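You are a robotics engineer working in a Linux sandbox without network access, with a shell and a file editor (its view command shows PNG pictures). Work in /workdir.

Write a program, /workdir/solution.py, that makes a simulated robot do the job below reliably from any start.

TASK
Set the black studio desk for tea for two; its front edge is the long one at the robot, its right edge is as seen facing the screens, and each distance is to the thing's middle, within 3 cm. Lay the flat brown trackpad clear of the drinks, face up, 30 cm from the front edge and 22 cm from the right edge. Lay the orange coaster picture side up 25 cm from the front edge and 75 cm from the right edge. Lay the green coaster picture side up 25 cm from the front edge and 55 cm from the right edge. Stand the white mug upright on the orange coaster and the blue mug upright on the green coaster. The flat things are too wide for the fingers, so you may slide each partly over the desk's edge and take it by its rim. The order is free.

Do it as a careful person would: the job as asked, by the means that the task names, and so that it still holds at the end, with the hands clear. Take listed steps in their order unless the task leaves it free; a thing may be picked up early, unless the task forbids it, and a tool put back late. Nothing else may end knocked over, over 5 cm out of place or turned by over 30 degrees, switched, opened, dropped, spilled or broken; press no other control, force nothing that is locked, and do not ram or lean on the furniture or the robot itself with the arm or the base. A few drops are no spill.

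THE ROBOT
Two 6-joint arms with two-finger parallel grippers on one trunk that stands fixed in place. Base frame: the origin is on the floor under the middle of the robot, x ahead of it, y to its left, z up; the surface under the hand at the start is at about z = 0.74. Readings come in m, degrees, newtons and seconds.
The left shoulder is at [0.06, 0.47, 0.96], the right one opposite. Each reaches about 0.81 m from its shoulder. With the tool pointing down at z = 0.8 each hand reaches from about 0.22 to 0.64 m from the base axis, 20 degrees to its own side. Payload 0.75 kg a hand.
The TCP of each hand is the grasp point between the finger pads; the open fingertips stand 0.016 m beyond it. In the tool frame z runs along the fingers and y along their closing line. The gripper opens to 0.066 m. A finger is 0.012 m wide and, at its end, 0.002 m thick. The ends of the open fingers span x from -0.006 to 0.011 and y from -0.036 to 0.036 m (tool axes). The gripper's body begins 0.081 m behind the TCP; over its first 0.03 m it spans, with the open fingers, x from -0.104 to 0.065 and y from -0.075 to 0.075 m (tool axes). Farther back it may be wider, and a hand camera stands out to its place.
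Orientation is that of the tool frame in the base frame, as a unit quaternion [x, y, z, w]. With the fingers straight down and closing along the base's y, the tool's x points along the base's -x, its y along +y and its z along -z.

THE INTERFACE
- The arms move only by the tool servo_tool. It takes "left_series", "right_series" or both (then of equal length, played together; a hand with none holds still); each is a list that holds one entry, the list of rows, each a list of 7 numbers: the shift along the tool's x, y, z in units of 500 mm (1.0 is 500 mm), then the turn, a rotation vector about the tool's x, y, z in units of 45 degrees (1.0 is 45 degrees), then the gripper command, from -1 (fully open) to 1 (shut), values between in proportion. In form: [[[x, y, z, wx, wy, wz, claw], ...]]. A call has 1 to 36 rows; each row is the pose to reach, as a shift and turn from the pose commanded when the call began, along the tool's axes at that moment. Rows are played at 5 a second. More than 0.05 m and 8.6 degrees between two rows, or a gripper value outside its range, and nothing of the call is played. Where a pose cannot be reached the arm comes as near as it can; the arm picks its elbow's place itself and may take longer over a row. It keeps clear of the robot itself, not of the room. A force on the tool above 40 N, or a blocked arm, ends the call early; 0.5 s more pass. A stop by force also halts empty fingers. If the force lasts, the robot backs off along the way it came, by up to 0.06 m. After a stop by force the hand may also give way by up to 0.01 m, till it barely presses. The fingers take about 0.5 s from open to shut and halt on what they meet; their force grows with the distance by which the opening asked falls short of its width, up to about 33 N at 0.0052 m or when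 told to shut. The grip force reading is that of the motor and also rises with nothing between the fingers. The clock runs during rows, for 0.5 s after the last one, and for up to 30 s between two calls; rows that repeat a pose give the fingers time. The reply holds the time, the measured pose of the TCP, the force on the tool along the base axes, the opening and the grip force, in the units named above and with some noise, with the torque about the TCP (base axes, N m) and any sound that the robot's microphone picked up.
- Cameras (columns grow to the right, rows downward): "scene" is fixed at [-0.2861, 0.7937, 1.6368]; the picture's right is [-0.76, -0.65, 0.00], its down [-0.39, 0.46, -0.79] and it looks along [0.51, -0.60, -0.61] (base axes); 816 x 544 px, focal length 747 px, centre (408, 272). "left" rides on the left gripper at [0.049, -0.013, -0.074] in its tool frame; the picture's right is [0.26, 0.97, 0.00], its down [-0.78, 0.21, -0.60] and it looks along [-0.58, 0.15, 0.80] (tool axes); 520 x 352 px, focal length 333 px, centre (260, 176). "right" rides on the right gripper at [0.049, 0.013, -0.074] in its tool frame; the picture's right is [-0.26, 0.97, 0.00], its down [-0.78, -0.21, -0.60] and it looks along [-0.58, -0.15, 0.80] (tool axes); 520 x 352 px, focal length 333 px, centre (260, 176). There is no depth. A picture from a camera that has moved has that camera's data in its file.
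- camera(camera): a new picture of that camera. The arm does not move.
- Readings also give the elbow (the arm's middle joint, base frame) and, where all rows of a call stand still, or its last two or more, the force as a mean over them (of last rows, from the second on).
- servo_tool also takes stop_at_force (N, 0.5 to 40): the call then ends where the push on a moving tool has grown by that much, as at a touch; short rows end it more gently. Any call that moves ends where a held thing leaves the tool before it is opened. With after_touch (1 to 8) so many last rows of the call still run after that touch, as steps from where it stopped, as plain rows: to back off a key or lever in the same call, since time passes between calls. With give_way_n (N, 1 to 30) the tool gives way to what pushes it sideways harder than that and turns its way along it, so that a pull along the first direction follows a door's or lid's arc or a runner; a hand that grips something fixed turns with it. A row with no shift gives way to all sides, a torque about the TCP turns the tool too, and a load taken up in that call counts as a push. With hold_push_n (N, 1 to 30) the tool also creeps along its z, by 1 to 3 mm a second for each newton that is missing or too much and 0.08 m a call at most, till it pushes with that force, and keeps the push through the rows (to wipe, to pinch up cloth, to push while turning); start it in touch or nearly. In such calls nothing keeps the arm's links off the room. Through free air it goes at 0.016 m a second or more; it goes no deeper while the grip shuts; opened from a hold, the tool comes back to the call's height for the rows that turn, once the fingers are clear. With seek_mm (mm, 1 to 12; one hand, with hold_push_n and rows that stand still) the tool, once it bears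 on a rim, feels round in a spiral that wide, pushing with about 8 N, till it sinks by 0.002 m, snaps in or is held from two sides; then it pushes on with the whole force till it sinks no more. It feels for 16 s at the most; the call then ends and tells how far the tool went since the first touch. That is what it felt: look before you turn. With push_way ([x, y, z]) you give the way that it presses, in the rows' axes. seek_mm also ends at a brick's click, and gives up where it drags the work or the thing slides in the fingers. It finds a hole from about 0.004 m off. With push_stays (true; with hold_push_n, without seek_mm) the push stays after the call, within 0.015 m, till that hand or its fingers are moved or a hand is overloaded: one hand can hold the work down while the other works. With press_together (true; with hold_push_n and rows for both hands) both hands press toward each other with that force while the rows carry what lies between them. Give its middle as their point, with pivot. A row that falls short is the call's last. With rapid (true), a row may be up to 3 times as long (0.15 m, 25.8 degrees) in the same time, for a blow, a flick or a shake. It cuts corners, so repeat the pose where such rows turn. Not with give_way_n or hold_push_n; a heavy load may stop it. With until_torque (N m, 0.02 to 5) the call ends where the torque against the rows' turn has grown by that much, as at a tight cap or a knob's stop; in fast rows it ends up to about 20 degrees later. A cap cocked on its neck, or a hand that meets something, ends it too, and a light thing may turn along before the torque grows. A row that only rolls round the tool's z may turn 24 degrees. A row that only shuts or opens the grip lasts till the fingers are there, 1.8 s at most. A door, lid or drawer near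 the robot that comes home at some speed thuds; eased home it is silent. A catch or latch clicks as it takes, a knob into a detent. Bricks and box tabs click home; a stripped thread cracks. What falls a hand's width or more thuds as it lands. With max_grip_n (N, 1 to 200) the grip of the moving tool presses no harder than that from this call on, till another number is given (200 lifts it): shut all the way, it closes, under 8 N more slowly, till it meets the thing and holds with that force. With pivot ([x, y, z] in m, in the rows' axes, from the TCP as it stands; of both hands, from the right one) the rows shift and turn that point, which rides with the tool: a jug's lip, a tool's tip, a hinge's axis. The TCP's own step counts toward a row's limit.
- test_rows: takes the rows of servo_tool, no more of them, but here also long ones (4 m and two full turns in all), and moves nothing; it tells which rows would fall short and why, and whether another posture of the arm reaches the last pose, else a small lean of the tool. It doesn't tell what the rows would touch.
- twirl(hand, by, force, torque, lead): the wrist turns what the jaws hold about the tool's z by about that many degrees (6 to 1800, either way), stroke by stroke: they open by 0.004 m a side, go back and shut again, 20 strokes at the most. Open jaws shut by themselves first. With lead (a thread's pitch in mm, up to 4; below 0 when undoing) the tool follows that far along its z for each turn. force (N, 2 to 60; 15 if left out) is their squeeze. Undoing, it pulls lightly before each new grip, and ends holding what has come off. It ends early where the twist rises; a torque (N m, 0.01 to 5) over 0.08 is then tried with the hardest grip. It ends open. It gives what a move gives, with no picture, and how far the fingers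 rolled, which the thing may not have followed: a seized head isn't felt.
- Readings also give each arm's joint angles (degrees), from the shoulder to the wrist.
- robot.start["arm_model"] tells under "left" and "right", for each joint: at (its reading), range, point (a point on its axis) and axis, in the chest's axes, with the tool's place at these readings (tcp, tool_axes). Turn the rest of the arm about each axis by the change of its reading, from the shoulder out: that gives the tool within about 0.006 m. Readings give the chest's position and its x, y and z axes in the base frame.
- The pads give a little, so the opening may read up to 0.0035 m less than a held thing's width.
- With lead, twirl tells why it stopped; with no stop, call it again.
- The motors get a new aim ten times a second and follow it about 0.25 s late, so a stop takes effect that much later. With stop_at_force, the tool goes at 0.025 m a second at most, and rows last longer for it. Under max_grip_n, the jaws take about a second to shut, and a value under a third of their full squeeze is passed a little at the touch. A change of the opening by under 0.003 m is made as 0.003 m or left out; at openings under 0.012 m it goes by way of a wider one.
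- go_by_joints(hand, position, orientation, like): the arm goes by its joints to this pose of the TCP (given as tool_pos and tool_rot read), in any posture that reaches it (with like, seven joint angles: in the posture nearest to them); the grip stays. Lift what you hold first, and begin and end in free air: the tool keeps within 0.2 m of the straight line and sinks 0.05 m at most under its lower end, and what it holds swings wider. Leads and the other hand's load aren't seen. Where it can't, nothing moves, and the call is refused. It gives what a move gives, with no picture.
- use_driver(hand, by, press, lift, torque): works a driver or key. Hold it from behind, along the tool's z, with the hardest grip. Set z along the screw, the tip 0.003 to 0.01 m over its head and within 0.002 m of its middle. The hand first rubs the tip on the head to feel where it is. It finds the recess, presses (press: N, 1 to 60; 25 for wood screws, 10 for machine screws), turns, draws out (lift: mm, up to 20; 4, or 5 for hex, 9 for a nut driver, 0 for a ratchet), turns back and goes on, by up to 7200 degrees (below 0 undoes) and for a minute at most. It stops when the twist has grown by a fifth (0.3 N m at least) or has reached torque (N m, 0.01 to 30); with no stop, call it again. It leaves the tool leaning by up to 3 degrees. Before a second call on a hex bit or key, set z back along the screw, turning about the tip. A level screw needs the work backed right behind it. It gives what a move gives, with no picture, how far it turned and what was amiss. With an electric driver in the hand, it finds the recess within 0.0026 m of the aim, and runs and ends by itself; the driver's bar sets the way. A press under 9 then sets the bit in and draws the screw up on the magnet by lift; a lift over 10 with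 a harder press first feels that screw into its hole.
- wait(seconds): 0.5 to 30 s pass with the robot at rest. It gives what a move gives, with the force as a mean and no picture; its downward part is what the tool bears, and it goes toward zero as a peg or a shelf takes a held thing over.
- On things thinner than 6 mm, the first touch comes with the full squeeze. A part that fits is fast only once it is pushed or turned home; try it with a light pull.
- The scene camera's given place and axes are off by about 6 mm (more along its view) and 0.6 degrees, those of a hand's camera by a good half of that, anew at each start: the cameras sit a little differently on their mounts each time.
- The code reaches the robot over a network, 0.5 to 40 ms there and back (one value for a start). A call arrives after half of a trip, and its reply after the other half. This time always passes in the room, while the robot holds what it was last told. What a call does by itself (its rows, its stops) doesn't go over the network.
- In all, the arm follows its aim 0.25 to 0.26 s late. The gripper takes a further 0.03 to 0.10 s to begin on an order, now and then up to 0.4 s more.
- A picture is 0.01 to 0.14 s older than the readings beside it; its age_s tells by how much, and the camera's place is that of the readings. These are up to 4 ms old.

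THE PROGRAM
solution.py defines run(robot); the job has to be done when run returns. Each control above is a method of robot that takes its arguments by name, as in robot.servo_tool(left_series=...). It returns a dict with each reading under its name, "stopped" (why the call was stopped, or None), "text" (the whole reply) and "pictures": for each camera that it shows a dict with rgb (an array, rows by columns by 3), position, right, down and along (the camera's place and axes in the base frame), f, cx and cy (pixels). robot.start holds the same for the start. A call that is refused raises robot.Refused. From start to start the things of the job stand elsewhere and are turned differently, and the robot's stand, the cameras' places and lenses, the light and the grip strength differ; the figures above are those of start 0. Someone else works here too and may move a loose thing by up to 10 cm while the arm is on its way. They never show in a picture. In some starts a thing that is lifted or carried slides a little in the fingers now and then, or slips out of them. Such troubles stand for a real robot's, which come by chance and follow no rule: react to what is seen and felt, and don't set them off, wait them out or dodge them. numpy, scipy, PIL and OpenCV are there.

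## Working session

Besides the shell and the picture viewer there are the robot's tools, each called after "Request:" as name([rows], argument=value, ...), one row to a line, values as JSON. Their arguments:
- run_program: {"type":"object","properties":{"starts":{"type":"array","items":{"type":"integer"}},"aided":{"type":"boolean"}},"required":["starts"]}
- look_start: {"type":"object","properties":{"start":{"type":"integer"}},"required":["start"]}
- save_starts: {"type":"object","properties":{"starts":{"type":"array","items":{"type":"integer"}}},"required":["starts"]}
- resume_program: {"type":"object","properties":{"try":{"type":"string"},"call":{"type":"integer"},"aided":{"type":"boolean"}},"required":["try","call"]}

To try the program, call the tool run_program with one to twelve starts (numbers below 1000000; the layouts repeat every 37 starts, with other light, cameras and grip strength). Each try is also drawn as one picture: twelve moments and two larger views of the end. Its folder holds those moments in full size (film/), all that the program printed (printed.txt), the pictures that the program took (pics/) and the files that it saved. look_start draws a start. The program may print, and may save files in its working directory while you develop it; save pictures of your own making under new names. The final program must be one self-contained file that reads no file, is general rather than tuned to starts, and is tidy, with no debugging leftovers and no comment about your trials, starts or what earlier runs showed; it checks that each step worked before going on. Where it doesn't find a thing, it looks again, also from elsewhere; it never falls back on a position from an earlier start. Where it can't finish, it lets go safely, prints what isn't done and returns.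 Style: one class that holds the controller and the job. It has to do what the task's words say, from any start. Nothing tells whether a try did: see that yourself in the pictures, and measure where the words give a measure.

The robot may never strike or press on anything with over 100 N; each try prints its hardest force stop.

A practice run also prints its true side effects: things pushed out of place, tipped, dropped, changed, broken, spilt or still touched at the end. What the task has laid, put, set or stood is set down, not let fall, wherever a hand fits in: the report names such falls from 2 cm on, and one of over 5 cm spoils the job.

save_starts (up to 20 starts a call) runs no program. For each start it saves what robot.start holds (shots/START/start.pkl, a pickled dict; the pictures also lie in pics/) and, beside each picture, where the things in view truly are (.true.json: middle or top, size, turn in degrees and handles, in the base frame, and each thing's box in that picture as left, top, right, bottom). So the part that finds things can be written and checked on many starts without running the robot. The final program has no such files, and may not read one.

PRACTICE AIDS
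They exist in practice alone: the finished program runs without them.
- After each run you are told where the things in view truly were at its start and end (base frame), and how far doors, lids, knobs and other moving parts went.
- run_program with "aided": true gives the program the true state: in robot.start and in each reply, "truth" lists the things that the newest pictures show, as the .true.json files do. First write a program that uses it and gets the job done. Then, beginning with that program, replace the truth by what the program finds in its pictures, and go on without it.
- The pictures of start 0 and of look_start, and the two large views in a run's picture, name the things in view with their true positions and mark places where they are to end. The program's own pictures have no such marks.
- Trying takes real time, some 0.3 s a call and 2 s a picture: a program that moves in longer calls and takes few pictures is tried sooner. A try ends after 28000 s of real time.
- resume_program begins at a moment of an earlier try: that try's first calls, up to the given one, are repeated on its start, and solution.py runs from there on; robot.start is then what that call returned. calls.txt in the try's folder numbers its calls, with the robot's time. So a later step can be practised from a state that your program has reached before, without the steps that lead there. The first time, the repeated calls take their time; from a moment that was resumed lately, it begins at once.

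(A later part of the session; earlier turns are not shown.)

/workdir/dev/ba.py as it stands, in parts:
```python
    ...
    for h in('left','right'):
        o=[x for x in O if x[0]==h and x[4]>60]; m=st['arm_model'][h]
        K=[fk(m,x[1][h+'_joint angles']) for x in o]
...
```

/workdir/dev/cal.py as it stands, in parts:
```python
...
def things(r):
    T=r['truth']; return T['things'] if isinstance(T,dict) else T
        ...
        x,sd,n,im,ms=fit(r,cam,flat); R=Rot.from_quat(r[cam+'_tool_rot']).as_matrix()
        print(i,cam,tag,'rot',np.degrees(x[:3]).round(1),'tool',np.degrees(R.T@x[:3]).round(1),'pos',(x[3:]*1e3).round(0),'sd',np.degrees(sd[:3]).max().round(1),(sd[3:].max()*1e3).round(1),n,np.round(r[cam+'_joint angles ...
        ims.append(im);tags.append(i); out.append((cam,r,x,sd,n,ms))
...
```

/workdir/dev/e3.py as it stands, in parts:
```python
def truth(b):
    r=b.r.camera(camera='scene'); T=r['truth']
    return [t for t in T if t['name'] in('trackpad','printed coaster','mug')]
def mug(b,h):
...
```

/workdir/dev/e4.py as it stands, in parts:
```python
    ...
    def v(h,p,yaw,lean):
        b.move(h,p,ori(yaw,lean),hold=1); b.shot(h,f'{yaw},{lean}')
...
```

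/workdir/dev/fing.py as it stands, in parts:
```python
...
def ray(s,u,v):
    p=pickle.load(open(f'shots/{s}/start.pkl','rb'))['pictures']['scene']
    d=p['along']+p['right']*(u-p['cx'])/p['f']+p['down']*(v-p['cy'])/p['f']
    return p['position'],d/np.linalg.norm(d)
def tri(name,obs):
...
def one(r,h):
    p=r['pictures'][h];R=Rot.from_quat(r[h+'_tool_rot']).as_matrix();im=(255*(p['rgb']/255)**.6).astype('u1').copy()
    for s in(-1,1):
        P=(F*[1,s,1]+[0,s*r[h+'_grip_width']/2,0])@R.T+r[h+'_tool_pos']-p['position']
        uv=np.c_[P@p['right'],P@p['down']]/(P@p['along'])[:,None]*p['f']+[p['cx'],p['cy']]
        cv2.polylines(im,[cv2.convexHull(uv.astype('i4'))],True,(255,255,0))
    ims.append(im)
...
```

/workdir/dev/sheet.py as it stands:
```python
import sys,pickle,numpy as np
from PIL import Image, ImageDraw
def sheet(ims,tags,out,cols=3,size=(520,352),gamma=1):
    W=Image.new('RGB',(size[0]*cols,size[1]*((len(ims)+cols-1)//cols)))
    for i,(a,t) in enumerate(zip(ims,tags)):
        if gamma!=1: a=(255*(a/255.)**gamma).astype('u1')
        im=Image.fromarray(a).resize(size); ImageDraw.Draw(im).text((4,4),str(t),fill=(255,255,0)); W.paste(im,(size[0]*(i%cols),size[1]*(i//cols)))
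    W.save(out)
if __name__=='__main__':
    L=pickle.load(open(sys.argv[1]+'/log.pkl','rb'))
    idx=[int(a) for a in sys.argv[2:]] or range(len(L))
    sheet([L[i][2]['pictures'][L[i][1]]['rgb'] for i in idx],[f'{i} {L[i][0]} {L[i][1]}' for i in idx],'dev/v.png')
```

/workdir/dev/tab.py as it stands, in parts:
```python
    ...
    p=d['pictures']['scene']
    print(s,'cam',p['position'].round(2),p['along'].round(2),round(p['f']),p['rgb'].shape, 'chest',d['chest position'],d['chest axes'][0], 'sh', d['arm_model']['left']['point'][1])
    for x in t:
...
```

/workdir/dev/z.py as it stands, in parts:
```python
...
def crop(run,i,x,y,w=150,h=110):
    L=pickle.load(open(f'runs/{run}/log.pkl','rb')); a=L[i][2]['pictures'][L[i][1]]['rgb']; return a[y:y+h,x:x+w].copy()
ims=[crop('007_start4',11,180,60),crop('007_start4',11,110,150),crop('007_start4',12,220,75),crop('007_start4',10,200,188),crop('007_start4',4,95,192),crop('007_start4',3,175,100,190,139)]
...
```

View /workdir/dev/v1.png

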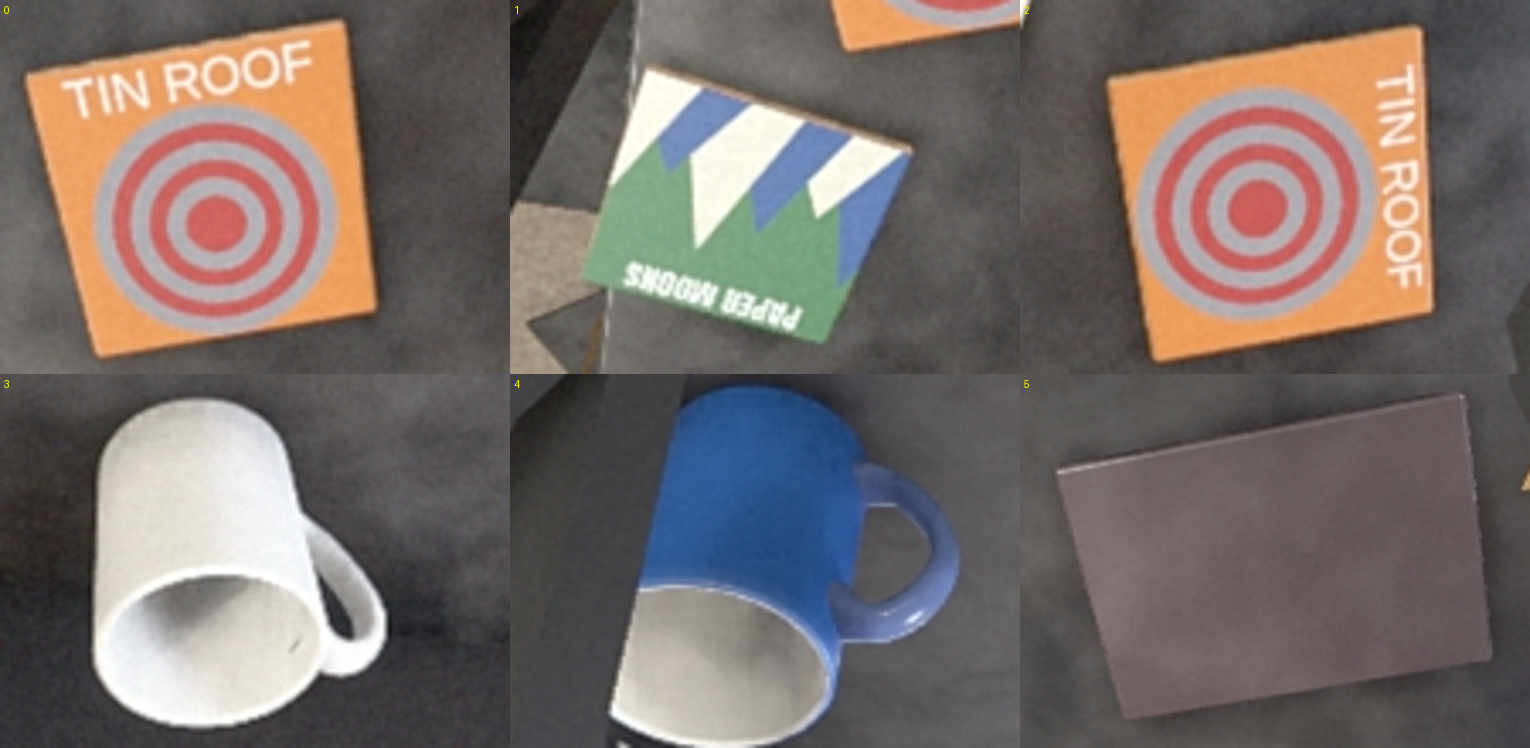

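View /workdir/dev/v.png

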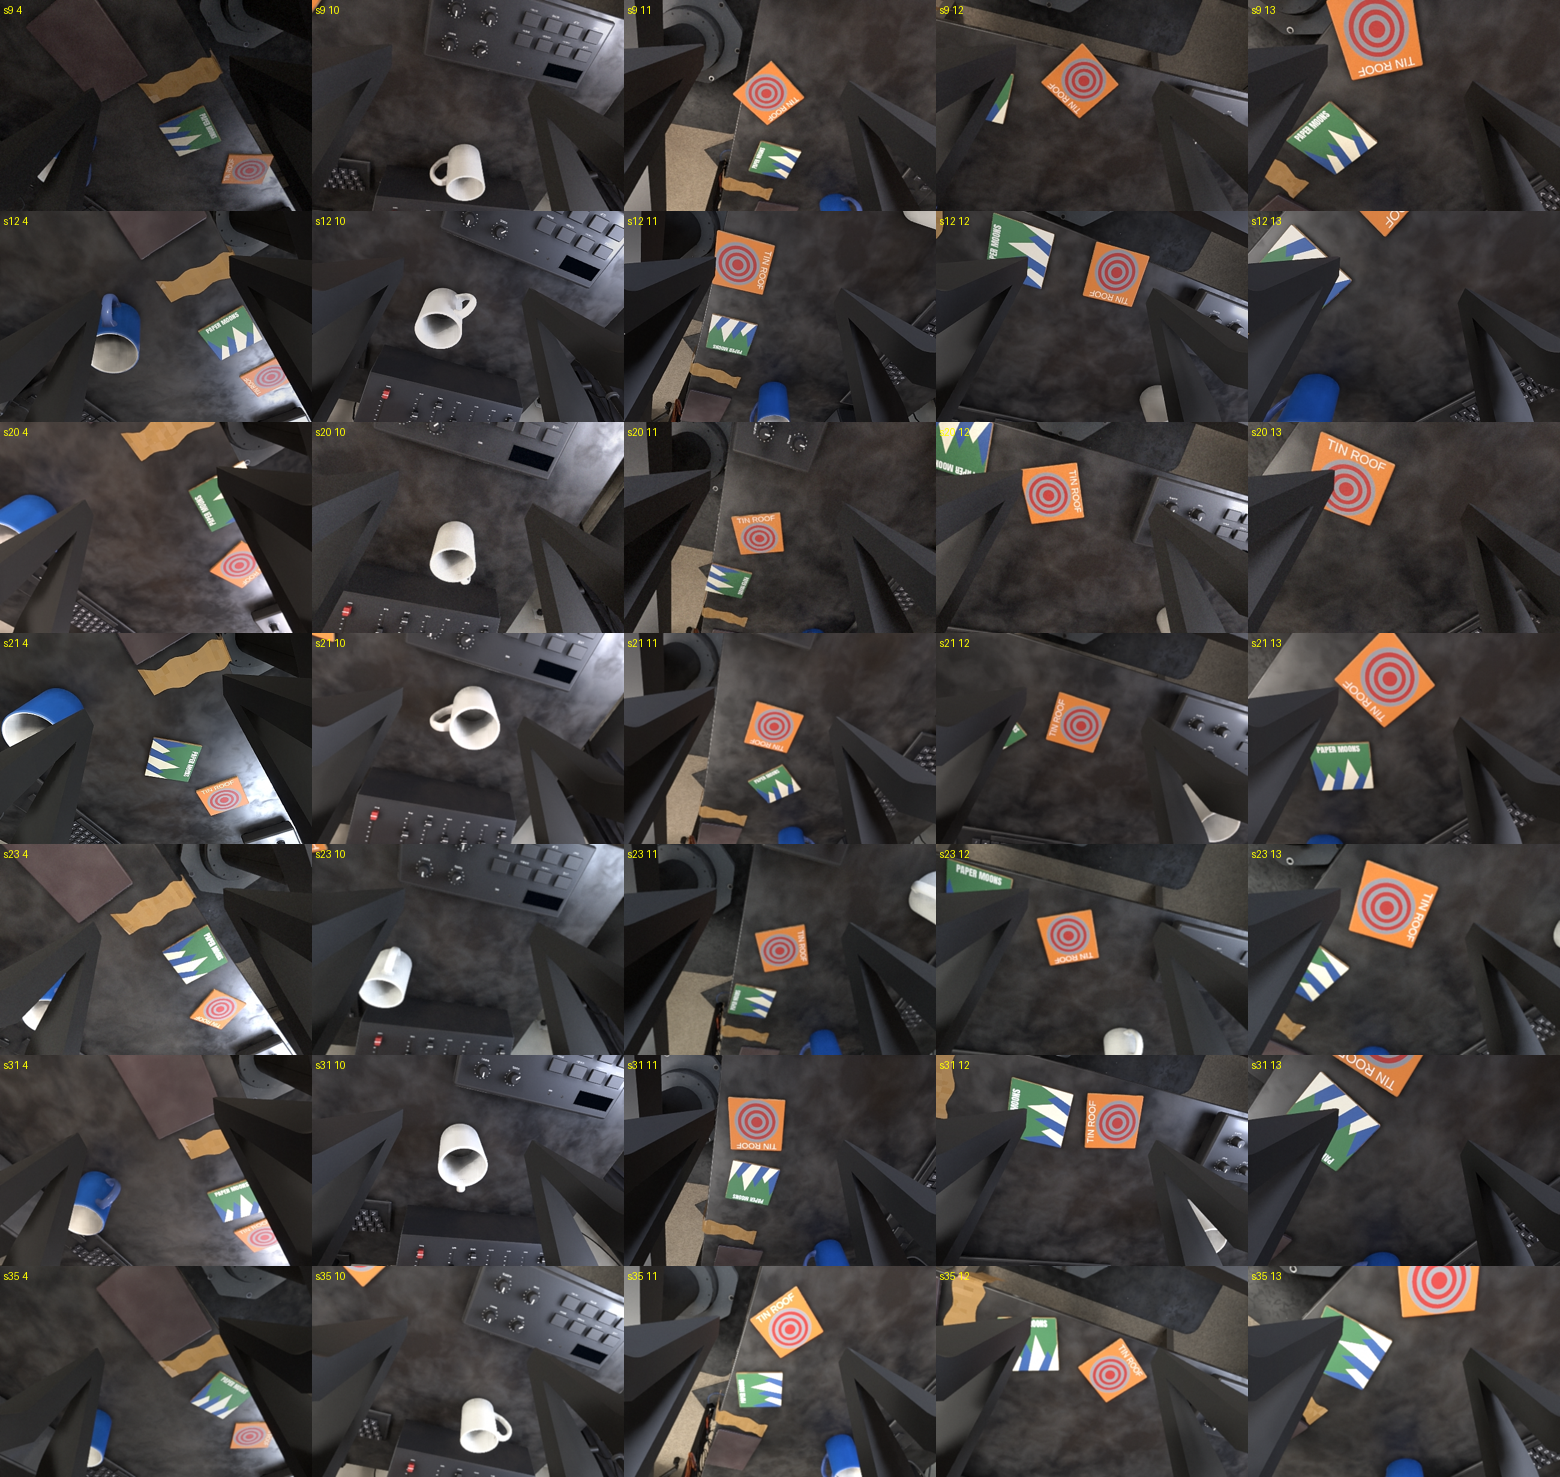

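```bash
cd /workdir; cat > dev/col.py <<'E'
import sys,pickle,numpy as np,cv2
sys.path.insert(0,'dev')
from sheet import sheet
def ramp(x,a,b): return np.clip((x-a)/(b-a),0,1)
ims=[];tags=[]
for s,idx in((9,(4,7)),(12,(4,7)),(20,(4,7)),(35,(3,11))):
    L=pickle.load(open(f'runs/007_start{s}/log.pkl','rb'))
    for i in idx:
        cam=L[i][1]
        meds=[np.median(l[2]['pictures'][cam]['rgb'][:,170:350].reshape(-1,3),0) for l in L[:i+1] if l[1]==cam]
        meds=np.array(meds); print(s,i,cam,meds.astype(int).tolist())
        lev=np.median(meds.mean(1)); cast=np.median(meds/meds.mean(1,keepdims=True),0)
        rgb=L[i][2]['pictures'][cam]['rgb']
        f=cv2.GaussianBlur(rgb.astype('f4'),(0,0),1.5)/(lev*cast).astype('f4')
        r,g,b=np.log(f+.1).transpose(2,0,1)
        ims+= [rgb,np.repeat((255*ramp(r-g,-.05,.3)).astype('u1')[...,None],3,2),np.repeat((255*ramp(b-g,-.3,.3)).astype('u1')[...,None],3,2)]
        m=ramp(r-g-.5*np.maximum(g-b,0)*2,.05,.12)*ramp(r-g,.5,.4)
        ims.append(np.repeat((255*m).astype('u1')[...,None],3,2)); tags+=[f'{s} {i}','r-g','b-g','mauve']
sheet(ims,tags,'dev/v.png',cols=8,size=(195,132))
E
python3 dev/col.py
```

```text
9 4 right [[34, 33, 33], [41, 38, 36], [40, 37, 37]]
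9 7 right [[34, 33, 33], [41, 38, 36], [40, 37, 37], [54, 51, 48], [59, 54, 52], [61, 53, 52]]
12 4 right [[57, 56, 55], [53, 51, 49], [60, 57, 59]]
12 7 right [[57, 56, 55], [53, 51, 49], [60, 57, 59], [90, 84, 82], [88, 81, 80], [85, 80, 79]]
20 4 right [[67, 62, 60], [67, 61, 59], [71, 63, 62]]
20 7 right [[67, 62, 60], [67, 61, 59], [71, 63, 62], [103, 90, 82], [102, 88, 85], [114, 98, 95]]
35 3 right [[53, 52, 51], [61, 58, 55]]
35 11 left [[75, 70, 70], [70, 67, 68], [82, 78, 75]]
```

View /workdir/dev/v.png

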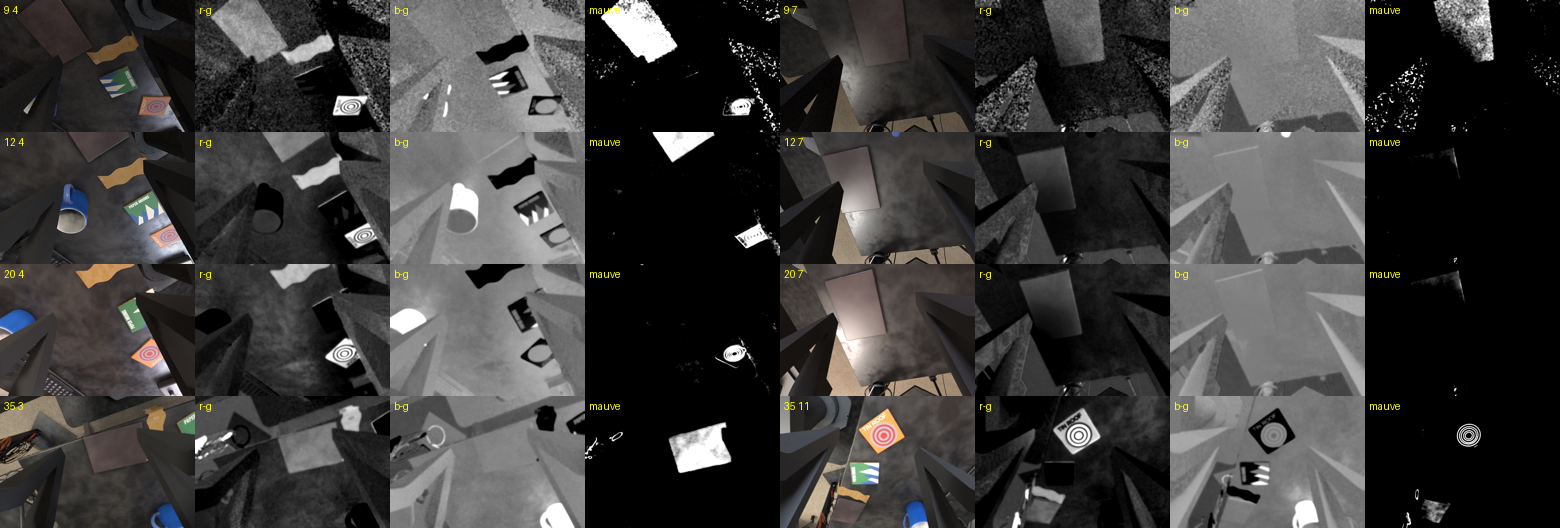

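```bash
cd /workdir; cat > dev/p1.py <<'E'
"""Sets the studio desk for tea for two.

The flat things are pressed with two fingertips and slid to their places; the mugs are pinched by
their wall and carried low over the desk. Everything is measured with the hand cameras. One Kalman
filter holds both the places of the things and the errors of each arm's readings.
"""
from types import SimpleNamespace

import cv2
import numpy as np
from scipy.spatial.transform import Rotation

DESK_Z = 0.74
HANDS = {"left": 1, "right": -1}

# Half length, half width and thickness of the flat things.
FLATS = {"trackpad": (0.08, 0.0575, 0.008),
         "orange coaster": (0.0475, 0.0475, 0.006),
         "green coaster": (0.0475, 0.0475, 0.006)}
# Distances from the desk's front and right edges.
GOALS = {"trackpad": (0.30, 0.22), "orange coaster": (0.25, 0.75), "green coaster": (0.25, 0.55)}
COASTER_OF = {"white mug": "orange coaster", "blue mug": "green coaster"}
THINGS = (*FLATS, *COASTER_OF)
MUG_RADIUS, MUG_WALL, MUG_HEIGHT = 0.039, 0.0365, 0.095
HANDLE_BEARINGS = np.radians(np.arange(0, 360, 10))
# The weakest change of colour per pixel, in desk brightnesses, that counts as a thing's edge.
EDGE_FLOOR = {"trackpad": 0.035, "orange coaster": 0.1, "green coaster": 0.1, "white mug": 0.08, "blue mug": 0.06}

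# Corners of one finger in the tool frame, y counted outward from its pad.
FINGER = np.array([(-.006, 0, .016), (.011, 0, .016), (-.006, .003, .016), (.011, .003, .016),
                   (-.018, 0, -.05), (.018, 0, -.05), (-.018, .03, -.035), (.018, .03, -.035),
                   (-.012, .05, -.03), (.012, .05, -.03)])

# The filter's state: six joint offsets and the camera's seat for each arm, x, y and turn for each
# thing and for the sighting being fitted, and the camera's error in the newest picture alone.
SLOT = {"left": slice(0, 12), "right": slice(12, 24),
        **{name: slice(24 + 3 * i, 27 + 3 * i) for i, name in enumerate(THINGS)},
        "sighting": slice(39, 42), "picture": slice(42, 48)}
STATE_SIZE = 48


def unit(vector):
    return vector / (np.linalg.norm(vector, axis=-1, keepdims=True) + 1e-12)


def ramp(value, low, high):
    return np.clip((value - low) / (high - low), 0, 1)


def heading(angle):
    return np.stack([np.cos(angle), np.sin(angle)], -1)


def turned(points, angle):
    """Points (..., 2 or 3) turned about the vertical."""
    x, y, *rest = np.moveaxis(np.asarray(points, float), -1, 0)
    cos, sin = np.cos(angle), np.sin(angle)
    return np.stack(np.broadcast_arrays(cos * x - sin * y, sin * x + cos * y, *rest), -1)


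def tool_axes(yaw, lean):
    """The tool with its closing line level and its fingers leaning by `lean` toward `yaw` (degrees)."""
    cy, sy, cl, sl = (f(np.radians(a)) for a in (yaw, lean) for f in (np.cos, np.sin))
    return np.array([[-cy * cl, -sy, cy * sl], [-sy * cl, cy, sy * sl], [-sl, 0, -cl]])


class TeaSetter:
    def __init__(self, robot):
        self.robot = robot
        self.reading = robot.start
        self.shoulder, self.links = {}, {}
        for hand in HANDS:
            model = robot.start["arm_model"][hand]
            chain = np.array([model["point"][1], model["point"][3], model["point"][5], model["tcp"]])
            self.shoulder[hand] = chain[0] + robot.start["chest position"]
            self.links[hand] = np.linalg.norm(np.diff(chain, axis=0), axis=1)
        self.state = np.zeros(STATE_SIZE)
        self.cov = np.eye(STATE_SIZE)
        for hand in HANDS:
            self.forget_arm(hand)
        self.known = set()
        self.handle_votes = {mug: np.zeros(len(HANDLE_BEARINGS)) for mug in COASTER_OF}
        self.desk_colours = {hand: [] for hand in HANDS}
        self.views = []
        self.corner = None

    # ---------------------------------------------------------------- the arms' geometry

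    def read_pose(self, hand):
        return (np.array(self.reading[hand + "_tool_pos"]),
                Rotation.from_quat(self.reading[hand + "_tool_rot"]).as_matrix())

    def posture(self, hand, position, axes):
        """The joints' axes and places for a tool pose, with the arm's stretch and the wrist's bend."""
        upper, fore, tool = self.links[hand]
        shoulder, wrist = self.shoulder[hand], position - tool * axes[:, 2]
        stretch = np.linalg.norm(wrist - shoulder)
        out = (wrist - shoulder) / stretch
        hinge = unit(np.array([-out[1], out[0], 0]))
        along = (upper ** 2 - fore ** 2 + stretch ** 2) / (2 * stretch)
        elbow = shoulder + along * out + np.sqrt(max(upper ** 2 - along ** 2, 0)) * np.cross(out, hinge)
        forearm = unit(wrist - elbow)
        bend_axis = unit(np.cross(forearm, axes[:, 2])) * np.copysign(1, self.reading[hand + "_joint angles"][5])
        return SimpleNamespace(axes=np.array([(0, 0, 1), hinge, hinge, forearm, bend_axis, axes[:, 2]]),
                               points=np.array([shoulder, shoulder, elbow, wrist, wrist, wrist]),
                               stretch=stretch, bend=np.degrees(np.arccos(np.clip(forearm @ axes[:, 2], -1, 1))))

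    def joint_effects(self, hand, position, axes):
        """How each joint's offset turns (rows 0-2) and shifts (rows 3-5) the tool."""
        joints = self.posture(hand, position, axes)
        return np.vstack([joints.axes.T, np.cross(joints.axes, position - joints.points).T])

    # ---------------------------------------------------------------- the filter

    def reset(self, key, mean, spread):
        slot = SLOT[key]
        self.state[slot] = mean
        self.cov[slot, :] = self.cov[:, slot] = 0
        self.cov[slot, slot] = np.diag(np.square(spread))

    def condition(self, rows, spread):
        """Tells the filter that rows @ state is zero."""
        gain = np.linalg.solve(rows @ self.cov @ rows.T + np.diag(np.square(spread)), rows @ self.cov).T
        self.state = self.state - gain @ rows @ self.state
        self.cov = self.cov - gain @ rows @ self.cov

    def forget_arm(self, hand):
        """The joints may be off by degrees, yet the fingertips only by millimetres."""
        self.reset(hand, 0, [np.radians(3)] * 6 + [np.radians(0.4)] * 3 + [0.003] * 3)
        rows = np.zeros((3, STATE_SIZE))
        place = np.array([0.42, 0.15 * HANDS[hand], 0.85])
        rows[:, SLOT[hand]][:, :6] = self.joint_effects(hand, place, tool_axes(0, 0))[3:]
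        self.condition(rows, [0.007] * 3)

    def place(self, name):
        return self.state[SLOT[name]].copy()

    # ---------------------------------------------------------------- pictures

    def make_view(self, hand, picture):
        """A picture, balanced so that the desk is grey and of brightness 1, with its camera's data."""
        position, axes = self.read_pose(hand)
        view = SimpleNamespace(hand=hand, tcp=position, focal=picture["f"],
                               centre=np.array([picture["cx"], picture["cy"]]) - 0.5,
                               read_eye=np.array(picture["position"]),
                               read_axes=np.array([picture["right"], picture["down"], picture["along"]]))
        view.effects = np.hstack([self.joint_effects(hand, position, axes), np.kron(np.eye(2), axes)])
        view.eye, view.axes = view.read_eye, view.read_axes
        rgb = np.asarray(picture["rgb"], np.float32)
        view.open = np.ones(rgb.shape[:2], np.uint8)
        for finger in self.fingers(self.reading[hand + "_grip_width"]):
            self.blank(view.open, self.project(view, finger @ axes.T + position), 12)
        view.open[:3] = view.open[-3:] = view.open[:, :3] = view.open[:, -3:] = 0
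        self.desk_colours[hand].append(np.percentile(rgb[view.open > 0], 40, axis=0) + 1)
        colours = np.array(self.desk_colours[hand][:4])
        desk = np.median(colours / colours.mean(1, keepdims=True), 0) * np.median(colours.mean(1))
        view.image = cv2.GaussianBlur(rgb / desk.astype(np.float32), (0, 0), 1.0)
        self.aim_view(view, self.state, own_error=False)
        return view

    @staticmethod
    def fingers(opening):
        return [(FINGER + (0, opening / 2, 0)) * (1, side, 1) for side in (-1, 1)]

    @staticmethod
    def blank(mask, pixels, margin):
        hull = cv2.convexHull(np.clip(pixels, -5000, 5000).astype(np.int32))
        cv2.fillConvexPoly(mask, hull, 0)
        cv2.polylines(mask, [hull], True, 0, 2 * margin)

    @staticmethod
    def aim_view(view, state, own_error=True):
        """Puts the view's camera where the state says it truly was."""
        error = view.effects @ state[SLOT[view.hand]] + own_error * state[SLOT["picture"]]
        turn = Rotation.from_rotvec(error[:3]).as_matrix()
        view.pivot = view.tcp + error[3:]
        view.eye = view.pivot + turn @ (view.read_eye - view.tcp)
        view.axes = view.read_axes @ turn.T

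    @staticmethod
    def project(view, points):
        local = (points - view.eye) @ view.axes.T
        return view.centre + view.focal * local[..., :2] / np.maximum(local[..., 2:], 0.005)

    @staticmethod
    def pick(image, pixels, *layer):
        """The image's values at the nearest pixels; those outside it get the border's."""
        column = np.clip(np.rint(pixels[..., 0]), 0, image.shape[1] - 1).astype(int)
        row = np.clip(np.rint(pixels[..., 1]), 0, image.shape[0] - 1).astype(int)
        return image[(row, column, *layer)]

    @staticmethod
    def likeness(view, name):
        """How well each pixel's colour fits the thing, from 0 to 1."""
        red, green, blue = cv2.split(cv2.GaussianBlur(view.image, (0, 0), 1.2))
        top = np.maximum(np.maximum(red, green), blue) + 0.2
        bluish = ramp((blue - np.maximum(red, green)) / top, 0.1, 0.22)
        least = np.minimum(np.minimum(red, green), blue)
        white = ramp(least, 1.5, 2.2) * ramp(least / top, 0.6, 0.72)
        if name == "trackpad":
            return ramp(red - green - np.maximum(green - blue, 0), 0, 0.18) * ramp((red - green) / top, 0.36, 0.28)
        if name == "orange coaster":
            return ramp((red - green) / top, 0.12, 0.25) * ramp(red, 1.4, 1.9)
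        if name == "green coaster":
            return np.maximum(ramp((green - np.maximum(red, blue)) / top, 0.03, 0.12), 0.7 * np.maximum(bluish, white))
        if name == "floor":
            return ramp((green - blue) / top, 0.06, 0.11) * ramp(green, 0.9, 1.4)
        return bluish if name == "blue mug" else white

    @staticmethod
    def edge_layers(view, floor):
        """For each of twelve directions of the normal, how clear an edge lies at or near each pixel."""
        dx, dy = (cv2.Sobel(view.image, cv2.CV_32F, *order) / 8 for order in ((1, 0), (0, 1)))
        xx, xy, yy = (cv2.GaussianBlur((a * b).mean(2), (0, 0), 1.0) for a, b in ((dx, dx), (dx, dy), (dy, dy)))
        across = [np.sqrt(np.maximum(c * c * xx + 2 * c * s * xy + s * s * yy, 0))
                  for c, s in heading(np.arange(12) * np.pi / 12).astype(np.float32)]
        layers = [ramp(across[k] - 2 * across[k - 6], 0.2 * floor, floor) for k in range(12)]
        return np.dstack([cv2.GaussianBlur(cv2.dilate(layer, np.ones((5, 5))), (0, 0), 1.5) for layer in layers])

    # ---------------------------------------------------------------- the things' shapes

    def foot(self, name, places):
        """The height that the thing stands on at each of the places."""
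        height = np.full(np.shape(places)[:-1], DESK_Z)
        if name in COASTER_OF:
            for flat in self.known & set(FLATS):
                *half, thickness = FLATS[flat]
                x, y, turn = self.place(flat)
                on_it = (np.abs(turned(places[..., :2] - (x, y), -turn)) < half).all(-1)
                height = np.where(on_it, DESK_Z + thickness, height)
        return height

    def shape(self, name, places, eye):
        """For each place: points on the outline as seen from the eye, the outline's direction there,
        points that have the thing's colour and points just beside the thing."""
        if name in FLATS:
            *half, thickness = FLATS[name]
            steps = np.linspace(-0.88, 0.88, 16)
            sides = [turned(np.c_[np.ones(16), steps], k * np.pi / 2) for k in range(4)]
            rim = np.vstack(sides) * half
            course = np.repeat([(0, 1, 0), (-1, 0, 0), (0, -1, 0), (1, 0, 0)], 16, 0)
            grid = np.stack(np.meshgrid(steps[::3], steps[::3]), -1).reshape(-1, 2) * half
            beside = (np.vstack(sides) * np.add(half, 0.009))[::2]
            rim, grid, beside = (np.c_[p, np.full(len(p), thickness)] for p in (rim, grid, beside))
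            turn = places[:, 2:]
        else:
            toward = eye[:2] - places[:, :2]
            turn = np.arctan2(toward[:, 1:], toward[:, :1])
            flank = np.arccos(np.minimum(MUG_RADIUS / np.linalg.norm(toward, axis=1, keepdims=True), 0.99))

            def ring(radius, angle, height):
                return np.stack(np.broadcast_arrays(radius * np.cos(angle), radius * np.sin(angle), height), -1)

            far = np.pi + (np.pi - flank) * np.linspace(-0.9, 0.9, 20)
            near = flank * np.linspace(-0.8, 0.8, 12)
            flanks, heights = flank * np.repeat([-1, 1], 10), np.tile(np.linspace(0.012, 0.088, 10), 2)
            rim = np.hstack([ring(MUG_RADIUS - 0.0005, far, MUG_HEIGHT - 0.001), ring(0.0355, near, MUG_HEIGHT),
                             ring(0.0375, near, 0.002), ring(MUG_RADIUS, flanks, heights)])
            course = np.hstack([ring(1, np.hstack([far, near, near]) + np.pi / 2, 0), ring(0, flanks, 1)])
            grid = ring(MUG_RADIUS, np.tile(near[:, 1::3], 5), np.repeat(np.linspace(0.015, 0.08, 5), 4))
            beside = np.hstack([ring(0.048, far[:, ::2], MUG_HEIGHT), ring(0.048, flanks, heights)])
        origin = np.c_[places[:, :2], self.foot(name, places)][:, None]
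        return SimpleNamespace(rim=turned(rim, turn) + origin, course=turned(course, turn),
                               inside=turned(grid, turn) + origin, beside=turned(beside, turn) + origin)

    def mug_hull(self, view, mug):
        """The pixels of the mug's rim and base."""
        place = self.place(mug)
        circle = place[:2] + MUG_RADIUS * heading(HANDLE_BEARINGS)
        return np.vstack([self.project(view, np.c_[circle, np.full(len(circle), self.foot(mug, place) + height)])
                          for height in (0, MUG_HEIGHT)])

    def unhidden(self, view, name):
        """The pixels in which neither the fingers nor a mug can hide the thing."""
        mask = view.open.copy()
        for mug in self.known & set(COASTER_OF) - {name}:
            ranges = [np.linalg.norm(self.place(thing)[:2] - view.eye[:2]) for thing in (mug, name) if thing in THINGS]
            if name not in COASTER_OF or name not in self.known or ranges[0] < ranges[1]:
                self.blank(mask, self.mug_hull(view, mug), 4)
        return mask

    def normals(self, view, shape):
        pixels = self.project(view, shape.rim)
        course = unit(self.project(view, shape.rim + 1e-3 * shape.course) - pixels)
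        return pixels, np.stack([course[..., 1], -course[..., 0]], -1)

    def mean_seen(self, view, values, mask, points):
        pixels = self.project(view, points)
        seen = self.pick(mask, pixels)
        return (self.pick(values, pixels) * seen).sum(-1) / (seen.sum(-1) + 0.5), seen.mean(-1)

    def colour_fit(self, view, like, mask, shape):
        inside, share = self.mean_seen(view, like, mask, shape.inside)
        return inside - self.mean_seen(view, like, mask, shape.beside)[0], share

    # ---------------------------------------------------------------- finding things

    def candidates(self, view, name, like, mask):
        """The few places at which the thing's outline and colour fit the picture best."""
        if name in self.known:
            low, high = self.place(name)[:2] - 0.14, self.place(name)[:2] + 0.14
        else:
            low, high = (0.2, -0.65), (0.74, 0.7)
        spots = np.stack(np.meshgrid(*(np.arange(a, b, 0.008) for a, b in zip(low, high)), 0), -1).reshape(-1, 3)
        colour, share = self.mean_seen(view, like, mask, self.shape(name, spots, view.eye).inside)
        spots = spots[(colour > 0.25) & (colour > 0.6 * colour.max()) & (share > 0.1)]
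        if not len(spots):
            return []
        edges = self.edge_layers(view, EDGE_FLOOR[name])

        def score(places):
            shape = self.shape(name, places, view.eye)
            pixels, normal = self.normals(view, shape)
            layer = np.rint(np.arctan2(normal[..., 1], normal[..., 0]) * 12 / np.pi).astype(int) % 12
            outline = ((self.pick(edges, pixels, layer) - 0.35) * self.pick(mask, pixels)).mean(-1)
            contrast, seen = self.colour_fit(view, like, mask, shape)
            return outline + 0.5 * (contrast - 0.2) * seen

        period = {"trackpad": 180}.get(name, 90 if name in FLATS else 1)
        turns = np.radians(np.arange(0, period, 9))
        places = (spots[:, None] + turns[:, None] * (0, 0, 1)).reshape(-1, 3)
        scores = np.concatenate([score(part) for part in np.array_split(places, 1 + len(places) // 3000)])
        nudges = np.stack(np.meshgrid(*[np.linspace(-1, 1, 5)] * 3), -1).reshape(-1, 3) * (0.005, 0.005, 0.08)
        found = []
        while len(found) < 3 and scores.max() > 0:
            best = places[scores.argmax()]
            found.append((best + nudges)[score(best + nudges).argmax()])
            scores[np.linalg.norm(places[:, :2] - best[:2], axis=1) < 0.02] = 0
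        return found

    @staticmethod
    def snap(view, pixels, normal, reach):
        """How far along the normal the strongest edge lies from each pixel, and its strength."""
        steps = np.arange(-reach - 0.5, reach + 0.6, 0.25)
        profile = 0
        for aside in (-1.5, 0, 1.5):
            line = (pixels + aside * normal[:, ::-1] * (1, -1))[:, None] + steps[:, None] * normal[:, None]
            profile = profile + cv2.remap(view.image, line.astype(np.float32), None, cv2.INTER_LINEAR) / 3
        slope = np.sqrt(np.square(profile[:, 4:] - profile[:, :-4]).mean(-1))
        best = (slope * np.exp(-0.3 * (steps[2:-2] / reach) ** 2)).argmax(1)
        peak = (best > 0) & (best < slope.shape[1] - 1)
        return steps[2:-2][best], slope[np.arange(len(best)), best] * peak

    def fit(self, view, name, guess, like, mask):
        """Fits the thing's outline and the camera's errors to the picture's edges, from a guess on."""
        self.reset("sighting", guess, (0.05, 0.05, 0.5))
        prior = np.linalg.inv(self.cov + 1e-12 * np.eye(STATE_SIZE))
        state = self.state.copy()
        for reach in (7, 6, 4, 3, 2.5, 2.5):
            self.aim_view(view, state)
            place = state[SLOT["sighting"]]
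            shape = self.shape(name, place[None], view.eye)
            pixels, normal = (a[0] for a in self.normals(view, shape))
            offset, strength = self.snap(view, pixels, normal, reach)
            seen = self.pick(mask, pixels) > 0
            used = seen & (strength > EDGE_FLOOR[name])
            rim = shape.rim[0]
            local = (rim - view.eye) @ view.axes.T
            depth = np.maximum(local[:, 2:], 0.005)
            pull = view.focal / depth * np.c_[normal, -(normal * local[:, :2] / depth).sum(1)] @ view.axes
            rows = np.zeros((len(rim), STATE_SIZE))
            rows[:, SLOT["picture"]] = np.c_[np.cross(pull, rim - view.pivot), -pull]
            rows[:, SLOT[view.hand]] = rows[:, SLOT["picture"]] @ view.effects
            spin = np.cross(rim - (*place[:2], 0), pull)[:, 2] * (name in FLATS)
            rows[:, SLOT["sighting"]] = np.c_[pull[:, :2], spin]
            step, noise = np.zeros(STATE_SIZE), 2.0 if name in FLATS else 4.0
            for _ in range(3):
                weight = used / (1 + (3 * (offset - rows @ step) / reach) ** 2) / noise ** 2
                information = prior + rows.T * weight @ rows
                step = np.linalg.solve(information, rows.T @ (weight * offset) + prior @ (self.state - state))
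            state += step
        support = (used & (np.abs(offset - rows @ step) < 1.5)).sum()
        contrast = self.colour_fit(view, like, mask, shape)[0][0]
        change = state - self.state
        self.aim_view(view, self.state)
        return SimpleNamespace(state=state, cov=np.linalg.inv(information), support=support, seen=seen.sum(),
                               contrast=contrast, strain=change @ prior @ change)

    def sight(self, view, name):
        """Looks for the thing in the view. Returns "there", "moved" or None (not made out)."""
        like, mask = self.likeness(view, name), self.unhidden(view, name)
        guesses = self.candidates(view, name, like, mask)
        if name in self.known:
            guesses.insert(0, self.place(name))
        fits = [self.fit(view, name, guess, like, mask) for guess in guesses]
        self.last_fits = fits
        fits = [fit for fit in fits
                if fit.support >= max(18, 0.62 * fit.seen) and fit.contrast > 0.2 and fit.strain < 25]
        if not fits:
            return None
        best = max(fits, key=lambda fit: 2 * fit.support - fit.seen - 0.3 * fit.strain + 3 * (fit is fits[0]))
        self.last_best = best
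        old, new = SLOT[name], SLOT["sighting"]
        rows = np.zeros((3, STATE_SIZE))
        rows[:, old], rows[:, new] = -np.eye(3), np.eye(3)
        period = np.pi if name == "trackpad" else np.pi / 2
        best.state[new.stop - 1] -= period * np.round((rows @ best.state)[2] / period)
        shift, slack = rows @ best.state, np.array([0.0025, 0.0025, 0.03 if name in FLATS else 9])
        same = name in self.known and shift @ np.linalg.solve(rows @ best.cov @ rows.T + np.diag(slack ** 2), shift) < 14
        if not same and (best.support < 28 or np.linalg.eigvalsh(best.cov[new, new][:2, :2]).max() > 0.03 ** 2):
            return None
        self.state, self.cov = best.state, best.cov
        if same:
            self.condition(rows, slack / 5)
        order = np.arange(STATE_SIZE)
        order[old], order[new] = np.arange(STATE_SIZE)[new], np.arange(STATE_SIZE)[old]
        self.state, self.cov = self.state[order], self.cov[np.ix_(order, order)]
        self.known.add(name)
        self.aim_view(view, self.state)
        if name in COASTER_OF:
            self.handle_votes[name] = same * self.handle_votes[name] + self.handle_evidence(view, name, like, mask)
        return "there" if same else "moved"

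    def handle_evidence(self, view, mug, like, mask):
        """For each bearing: above zero where a handle is seen there, below where it is seen not to be."""
        place, arc = self.place(mug), np.radians(np.linspace(-70, 70, 7))
        loop = np.c_[0.045 + 0.026 * np.cos(arc), 0 * arc, 0.052 + 0.026 * np.sin(arc)]
        pixels = self.project(view, turned(loop, HANDLE_BEARINGS[:, None]) + (*place[:2], self.foot(mug, place)))
        mask = mask.copy()
        self.blank(mask, self.mug_hull(view, mug), 2)
        return ((self.pick(cv2.dilate(like, np.ones((5, 5))), pixels) - 0.6) * self.pick(mask, pixels)).sum(1)

    def study(self, view):
        self.reset("picture", 0, [np.radians(0.3)] * 3 + [0.0012] * 3)
        return {name: self.sight(view, name) for name in THINGS}

    # ---------------------------------------------------------------- the desk's edges

    def edge_scores(self, view, axis, lines, along):
        """How much each line (x or y constant, by `axis`) on the desk's plane looks like the desk's edge."""
        self.aim_view(view, self.state, own_error=False)
        mask = self.unhidden(view, "floor")
        for flat in view.flats:
            self.blank(mask, flat, 5)
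        points = np.full((len(lines), len(along), 3), DESK_Z)
        points[..., axis], points[..., 1 - axis] = lines[:, None], along
        pixels = self.project(view, points)
        seen = self.pick(mask, pixels).astype(np.float32)
        strip, floor = (cv2.blur(cv2.remap(image, pixels.astype(np.float32), None, cv2.INTER_LINEAR), (3, 1))
                        for image in (view.image, self.likeness(view, "floor")))
        slope = ramp(np.sqrt(np.square(np.gradient(strip, axis=0)).mean(-1)), 0.03, 0.2)
        sign = np.repeat(np.float32([0.1, 0, -0.1]), [10, 1, 10])[:, None]
        return ((slope - 0.2 + cv2.filter2D(floor * seen, -1, sign)) * seen).sum(1)
E
cat > dev/t1.py <<'E'
import sys,pickle,time,numpy as np,cv2,importlib
sys.path.insert(0,'dev')
from types import SimpleNamespace
import p1 as S
from sheet import sheet
np.set_printoptions(suppress=True,linewidth=200,precision=1)
def truths(entries):
    T={}
    for r in entries:
        tt=r.get('truth',[]); tt=tt['things'] if isinstance(tt,dict) else tt
        for t in tt:
            if 'desk' in t['name']: T['corner']=np.array([t['top'][0]-.355,t['top'][1]-.64])
    return T['corner']
def named(r,corner):
    out={}
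    tt=r.get('truth',[]); tt=tt['things'] if isinstance(tt,dict) else tt
    for t in tt:
        if t['name'] in('trackpad','printed coaster','mug'):
            c=np.array(t['centre'][:2]);a=np.radians(t['yaw']);v=c[1]-corner[1]
            if t['name']=='mug': out['white mug' if v>.65 else 'blue mug']=np.r_[c-.019*S.heading(a),a]
            elif t['name']=='trackpad': out['trackpad']=np.r_[c,a]
            else: out['orange coaster' if v>.63 else 'green coaster']=np.r_[c,a]
    return out
def replay(run,verbose=False,upto=99):
    L=pickle.load(open(f'runs/{run}/log.pkl','rb'))[:upto]; s=int(run.split('start')[1])
    st=pickle.load(open(f'shots/{s}/start.pkl','rb')); corner=truths([l[2] for l in L])
    c=S.TeaSetter(SimpleNamespace(start=st)); T={}; ims=[];tags=[]
    for i,(tag,cam,r) in enumerate(L):
        T.update(named(r,corner))
        if cam=='scene': continue
        c.reading=r; v=c.make_view(cam,r['pictures'][cam])
        c.reset("picture", 0, [np.radians(0.3)] * 3 + [0.0012] * 3)
        im=r['pictures'][cam]['rgb'].copy(); im[v.open==0]//=2; line=''
        for n in S.THINGS:
            res=c.sight(v,n)
            if res:
                b=c.last_best; line+=f' | {n[:3]} {res[0]} {b.support}/{b.seen} c{b.contrast:.2f} s{b.strain:.0f} '+(str((c.place(n)[:2]-T[n][:2])*1e3) if n in T else '??')
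                for q in c.project(v,c.shape(n,c.place(n)[None],v.eye).rim[0]): cv2.circle(im,tuple(np.clip(q,-99,999).round().astype(int)),1,(0,255,0),-1)
            elif c.last_fits:
                b=max(c.last_fits,key=lambda f:f.support)
                if b.support>14: line+=f' | ({n[:3]} {b.support}/{b.seen} c{b.contrast:.2f} s{b.strain:.0f})'
        if verbose: print(i,cam[0],line)
        v.flats=[c.project(v,c.shape(n,c.place(n)[None],v.eye).rim[0]) for n in S.FLATS if n in c.known]; c.views.append(v)
        ims.append(im);tags.append(i)
    print(run,' '.join(f'{n[:3]} {(c.place(n)[:2]-T[n][:2])*1e3}' if n in c.known else f'{n[:3]} none' for n in S.THINGS),
      'handles',[round(float((np.degrees(S.HANDLE_BEARINGS[c.handle_votes[m].argmax()]-T[m][2])+180)%360-180)) for m in S.COASTER_OF if m in T],'dq',np.degrees(c.state[:6]),np.degrees(c.state[12:18]))
    return c,corner,ims,tags
if __name__=='__main__':
    for run in sys.argv[1:]:
        t=time.time(); c,corner,ims,tags=replay(run,len(sys.argv)==2)
    print(time.time()-t); sheet(ims,tags,'dev/v.png',cols=4,size=(390,264))
E
python3 dev/t1.py 007_start4
```

```text
1 l  | (gre 20/26 c0.43 s0) | (whi 25/27 c0.95 s0)
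2 r  | tra m 44/47 c0.94 s1 [ -4.  -13.2] | (gre 36/64 c0.38 s1) | (whi 15/64 c0.52 s0) | blu m 56/64 c0.98 s0 [ -4.2 -16.1]
3 r  | tra t 63/64 c0.90 s4 [ 2. -7.] | (whi 15/40 c0.49 s0) | blu t 24/28 c0.97 s0 [ 2.1 -8.2]
4 r  | tra t 43/43 c0.89 s1 [ 5.3 -3.8] | ora m 41/42 c0.56 s0 [ 7.5 -1.7] | (gre 41/42 c0.16 s0) | (whi 18/29 c0.74 s0) | blu t 27/29 c0.77 s0 [ 5.2 -4.4]
5 r  | tra t 30/30 c0.79 s0 [ 4.2 -4.2] | (gre 32/64 c0.26 s1) | (whi 20/64 c0.50 s0)
6 r  | tra t 31/31 c0.78 s0 [ 5.1 -3.1] | (gre 32/64 c0.29 s2)
7 r  | tra t 64/64 c0.67 s1 [ 4.8 -1.4] | (gre 20/30 c0.44 s0)
8 r  | tra t 50/50 c0.87 s0 [ 5.  -1.5] | (gre 28/40 c0.28 s0)
10 l  | (gre 37/64 c0.38 s0) | whi m 59/64 c0.82 s0 [-9.8 -8.5]
11 l  | tra t 30/30 c0.60 s0 [ 3.8 -1.7] | ora t 64/64 c0.79 s0 [0.5 0.7] | gre m 64/64 c0.74 s0 [0.5 0.4] | blu t 21/26 c0.68 s0 [2.  1.5]
12 l  | ora t 63/63 c0.80 s0 [-1.9  2.9] | gre t 40/41 c0.79 s0 [-0.9  2.6]
13 l  | ora t 30/30 c0.79 s0 [-2.5  2.8] | gre t 22/22 c0.74 s0 [-1.5  2.5] | (blu 16/16 c0.94 s0)
007_start4 tra [1.3 1.9] ora [-2.3  2.9] gre [-1.5  2.5] whi [-4.6  5.1] blu [1.  3.7] handles [2, 8] dq [-0.7  0.1  0.1  3.2  0.3 -1.2] [-0.2 -0.1 -0.5  2.2 -1.3 -2. ]
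5.950580596923828
```

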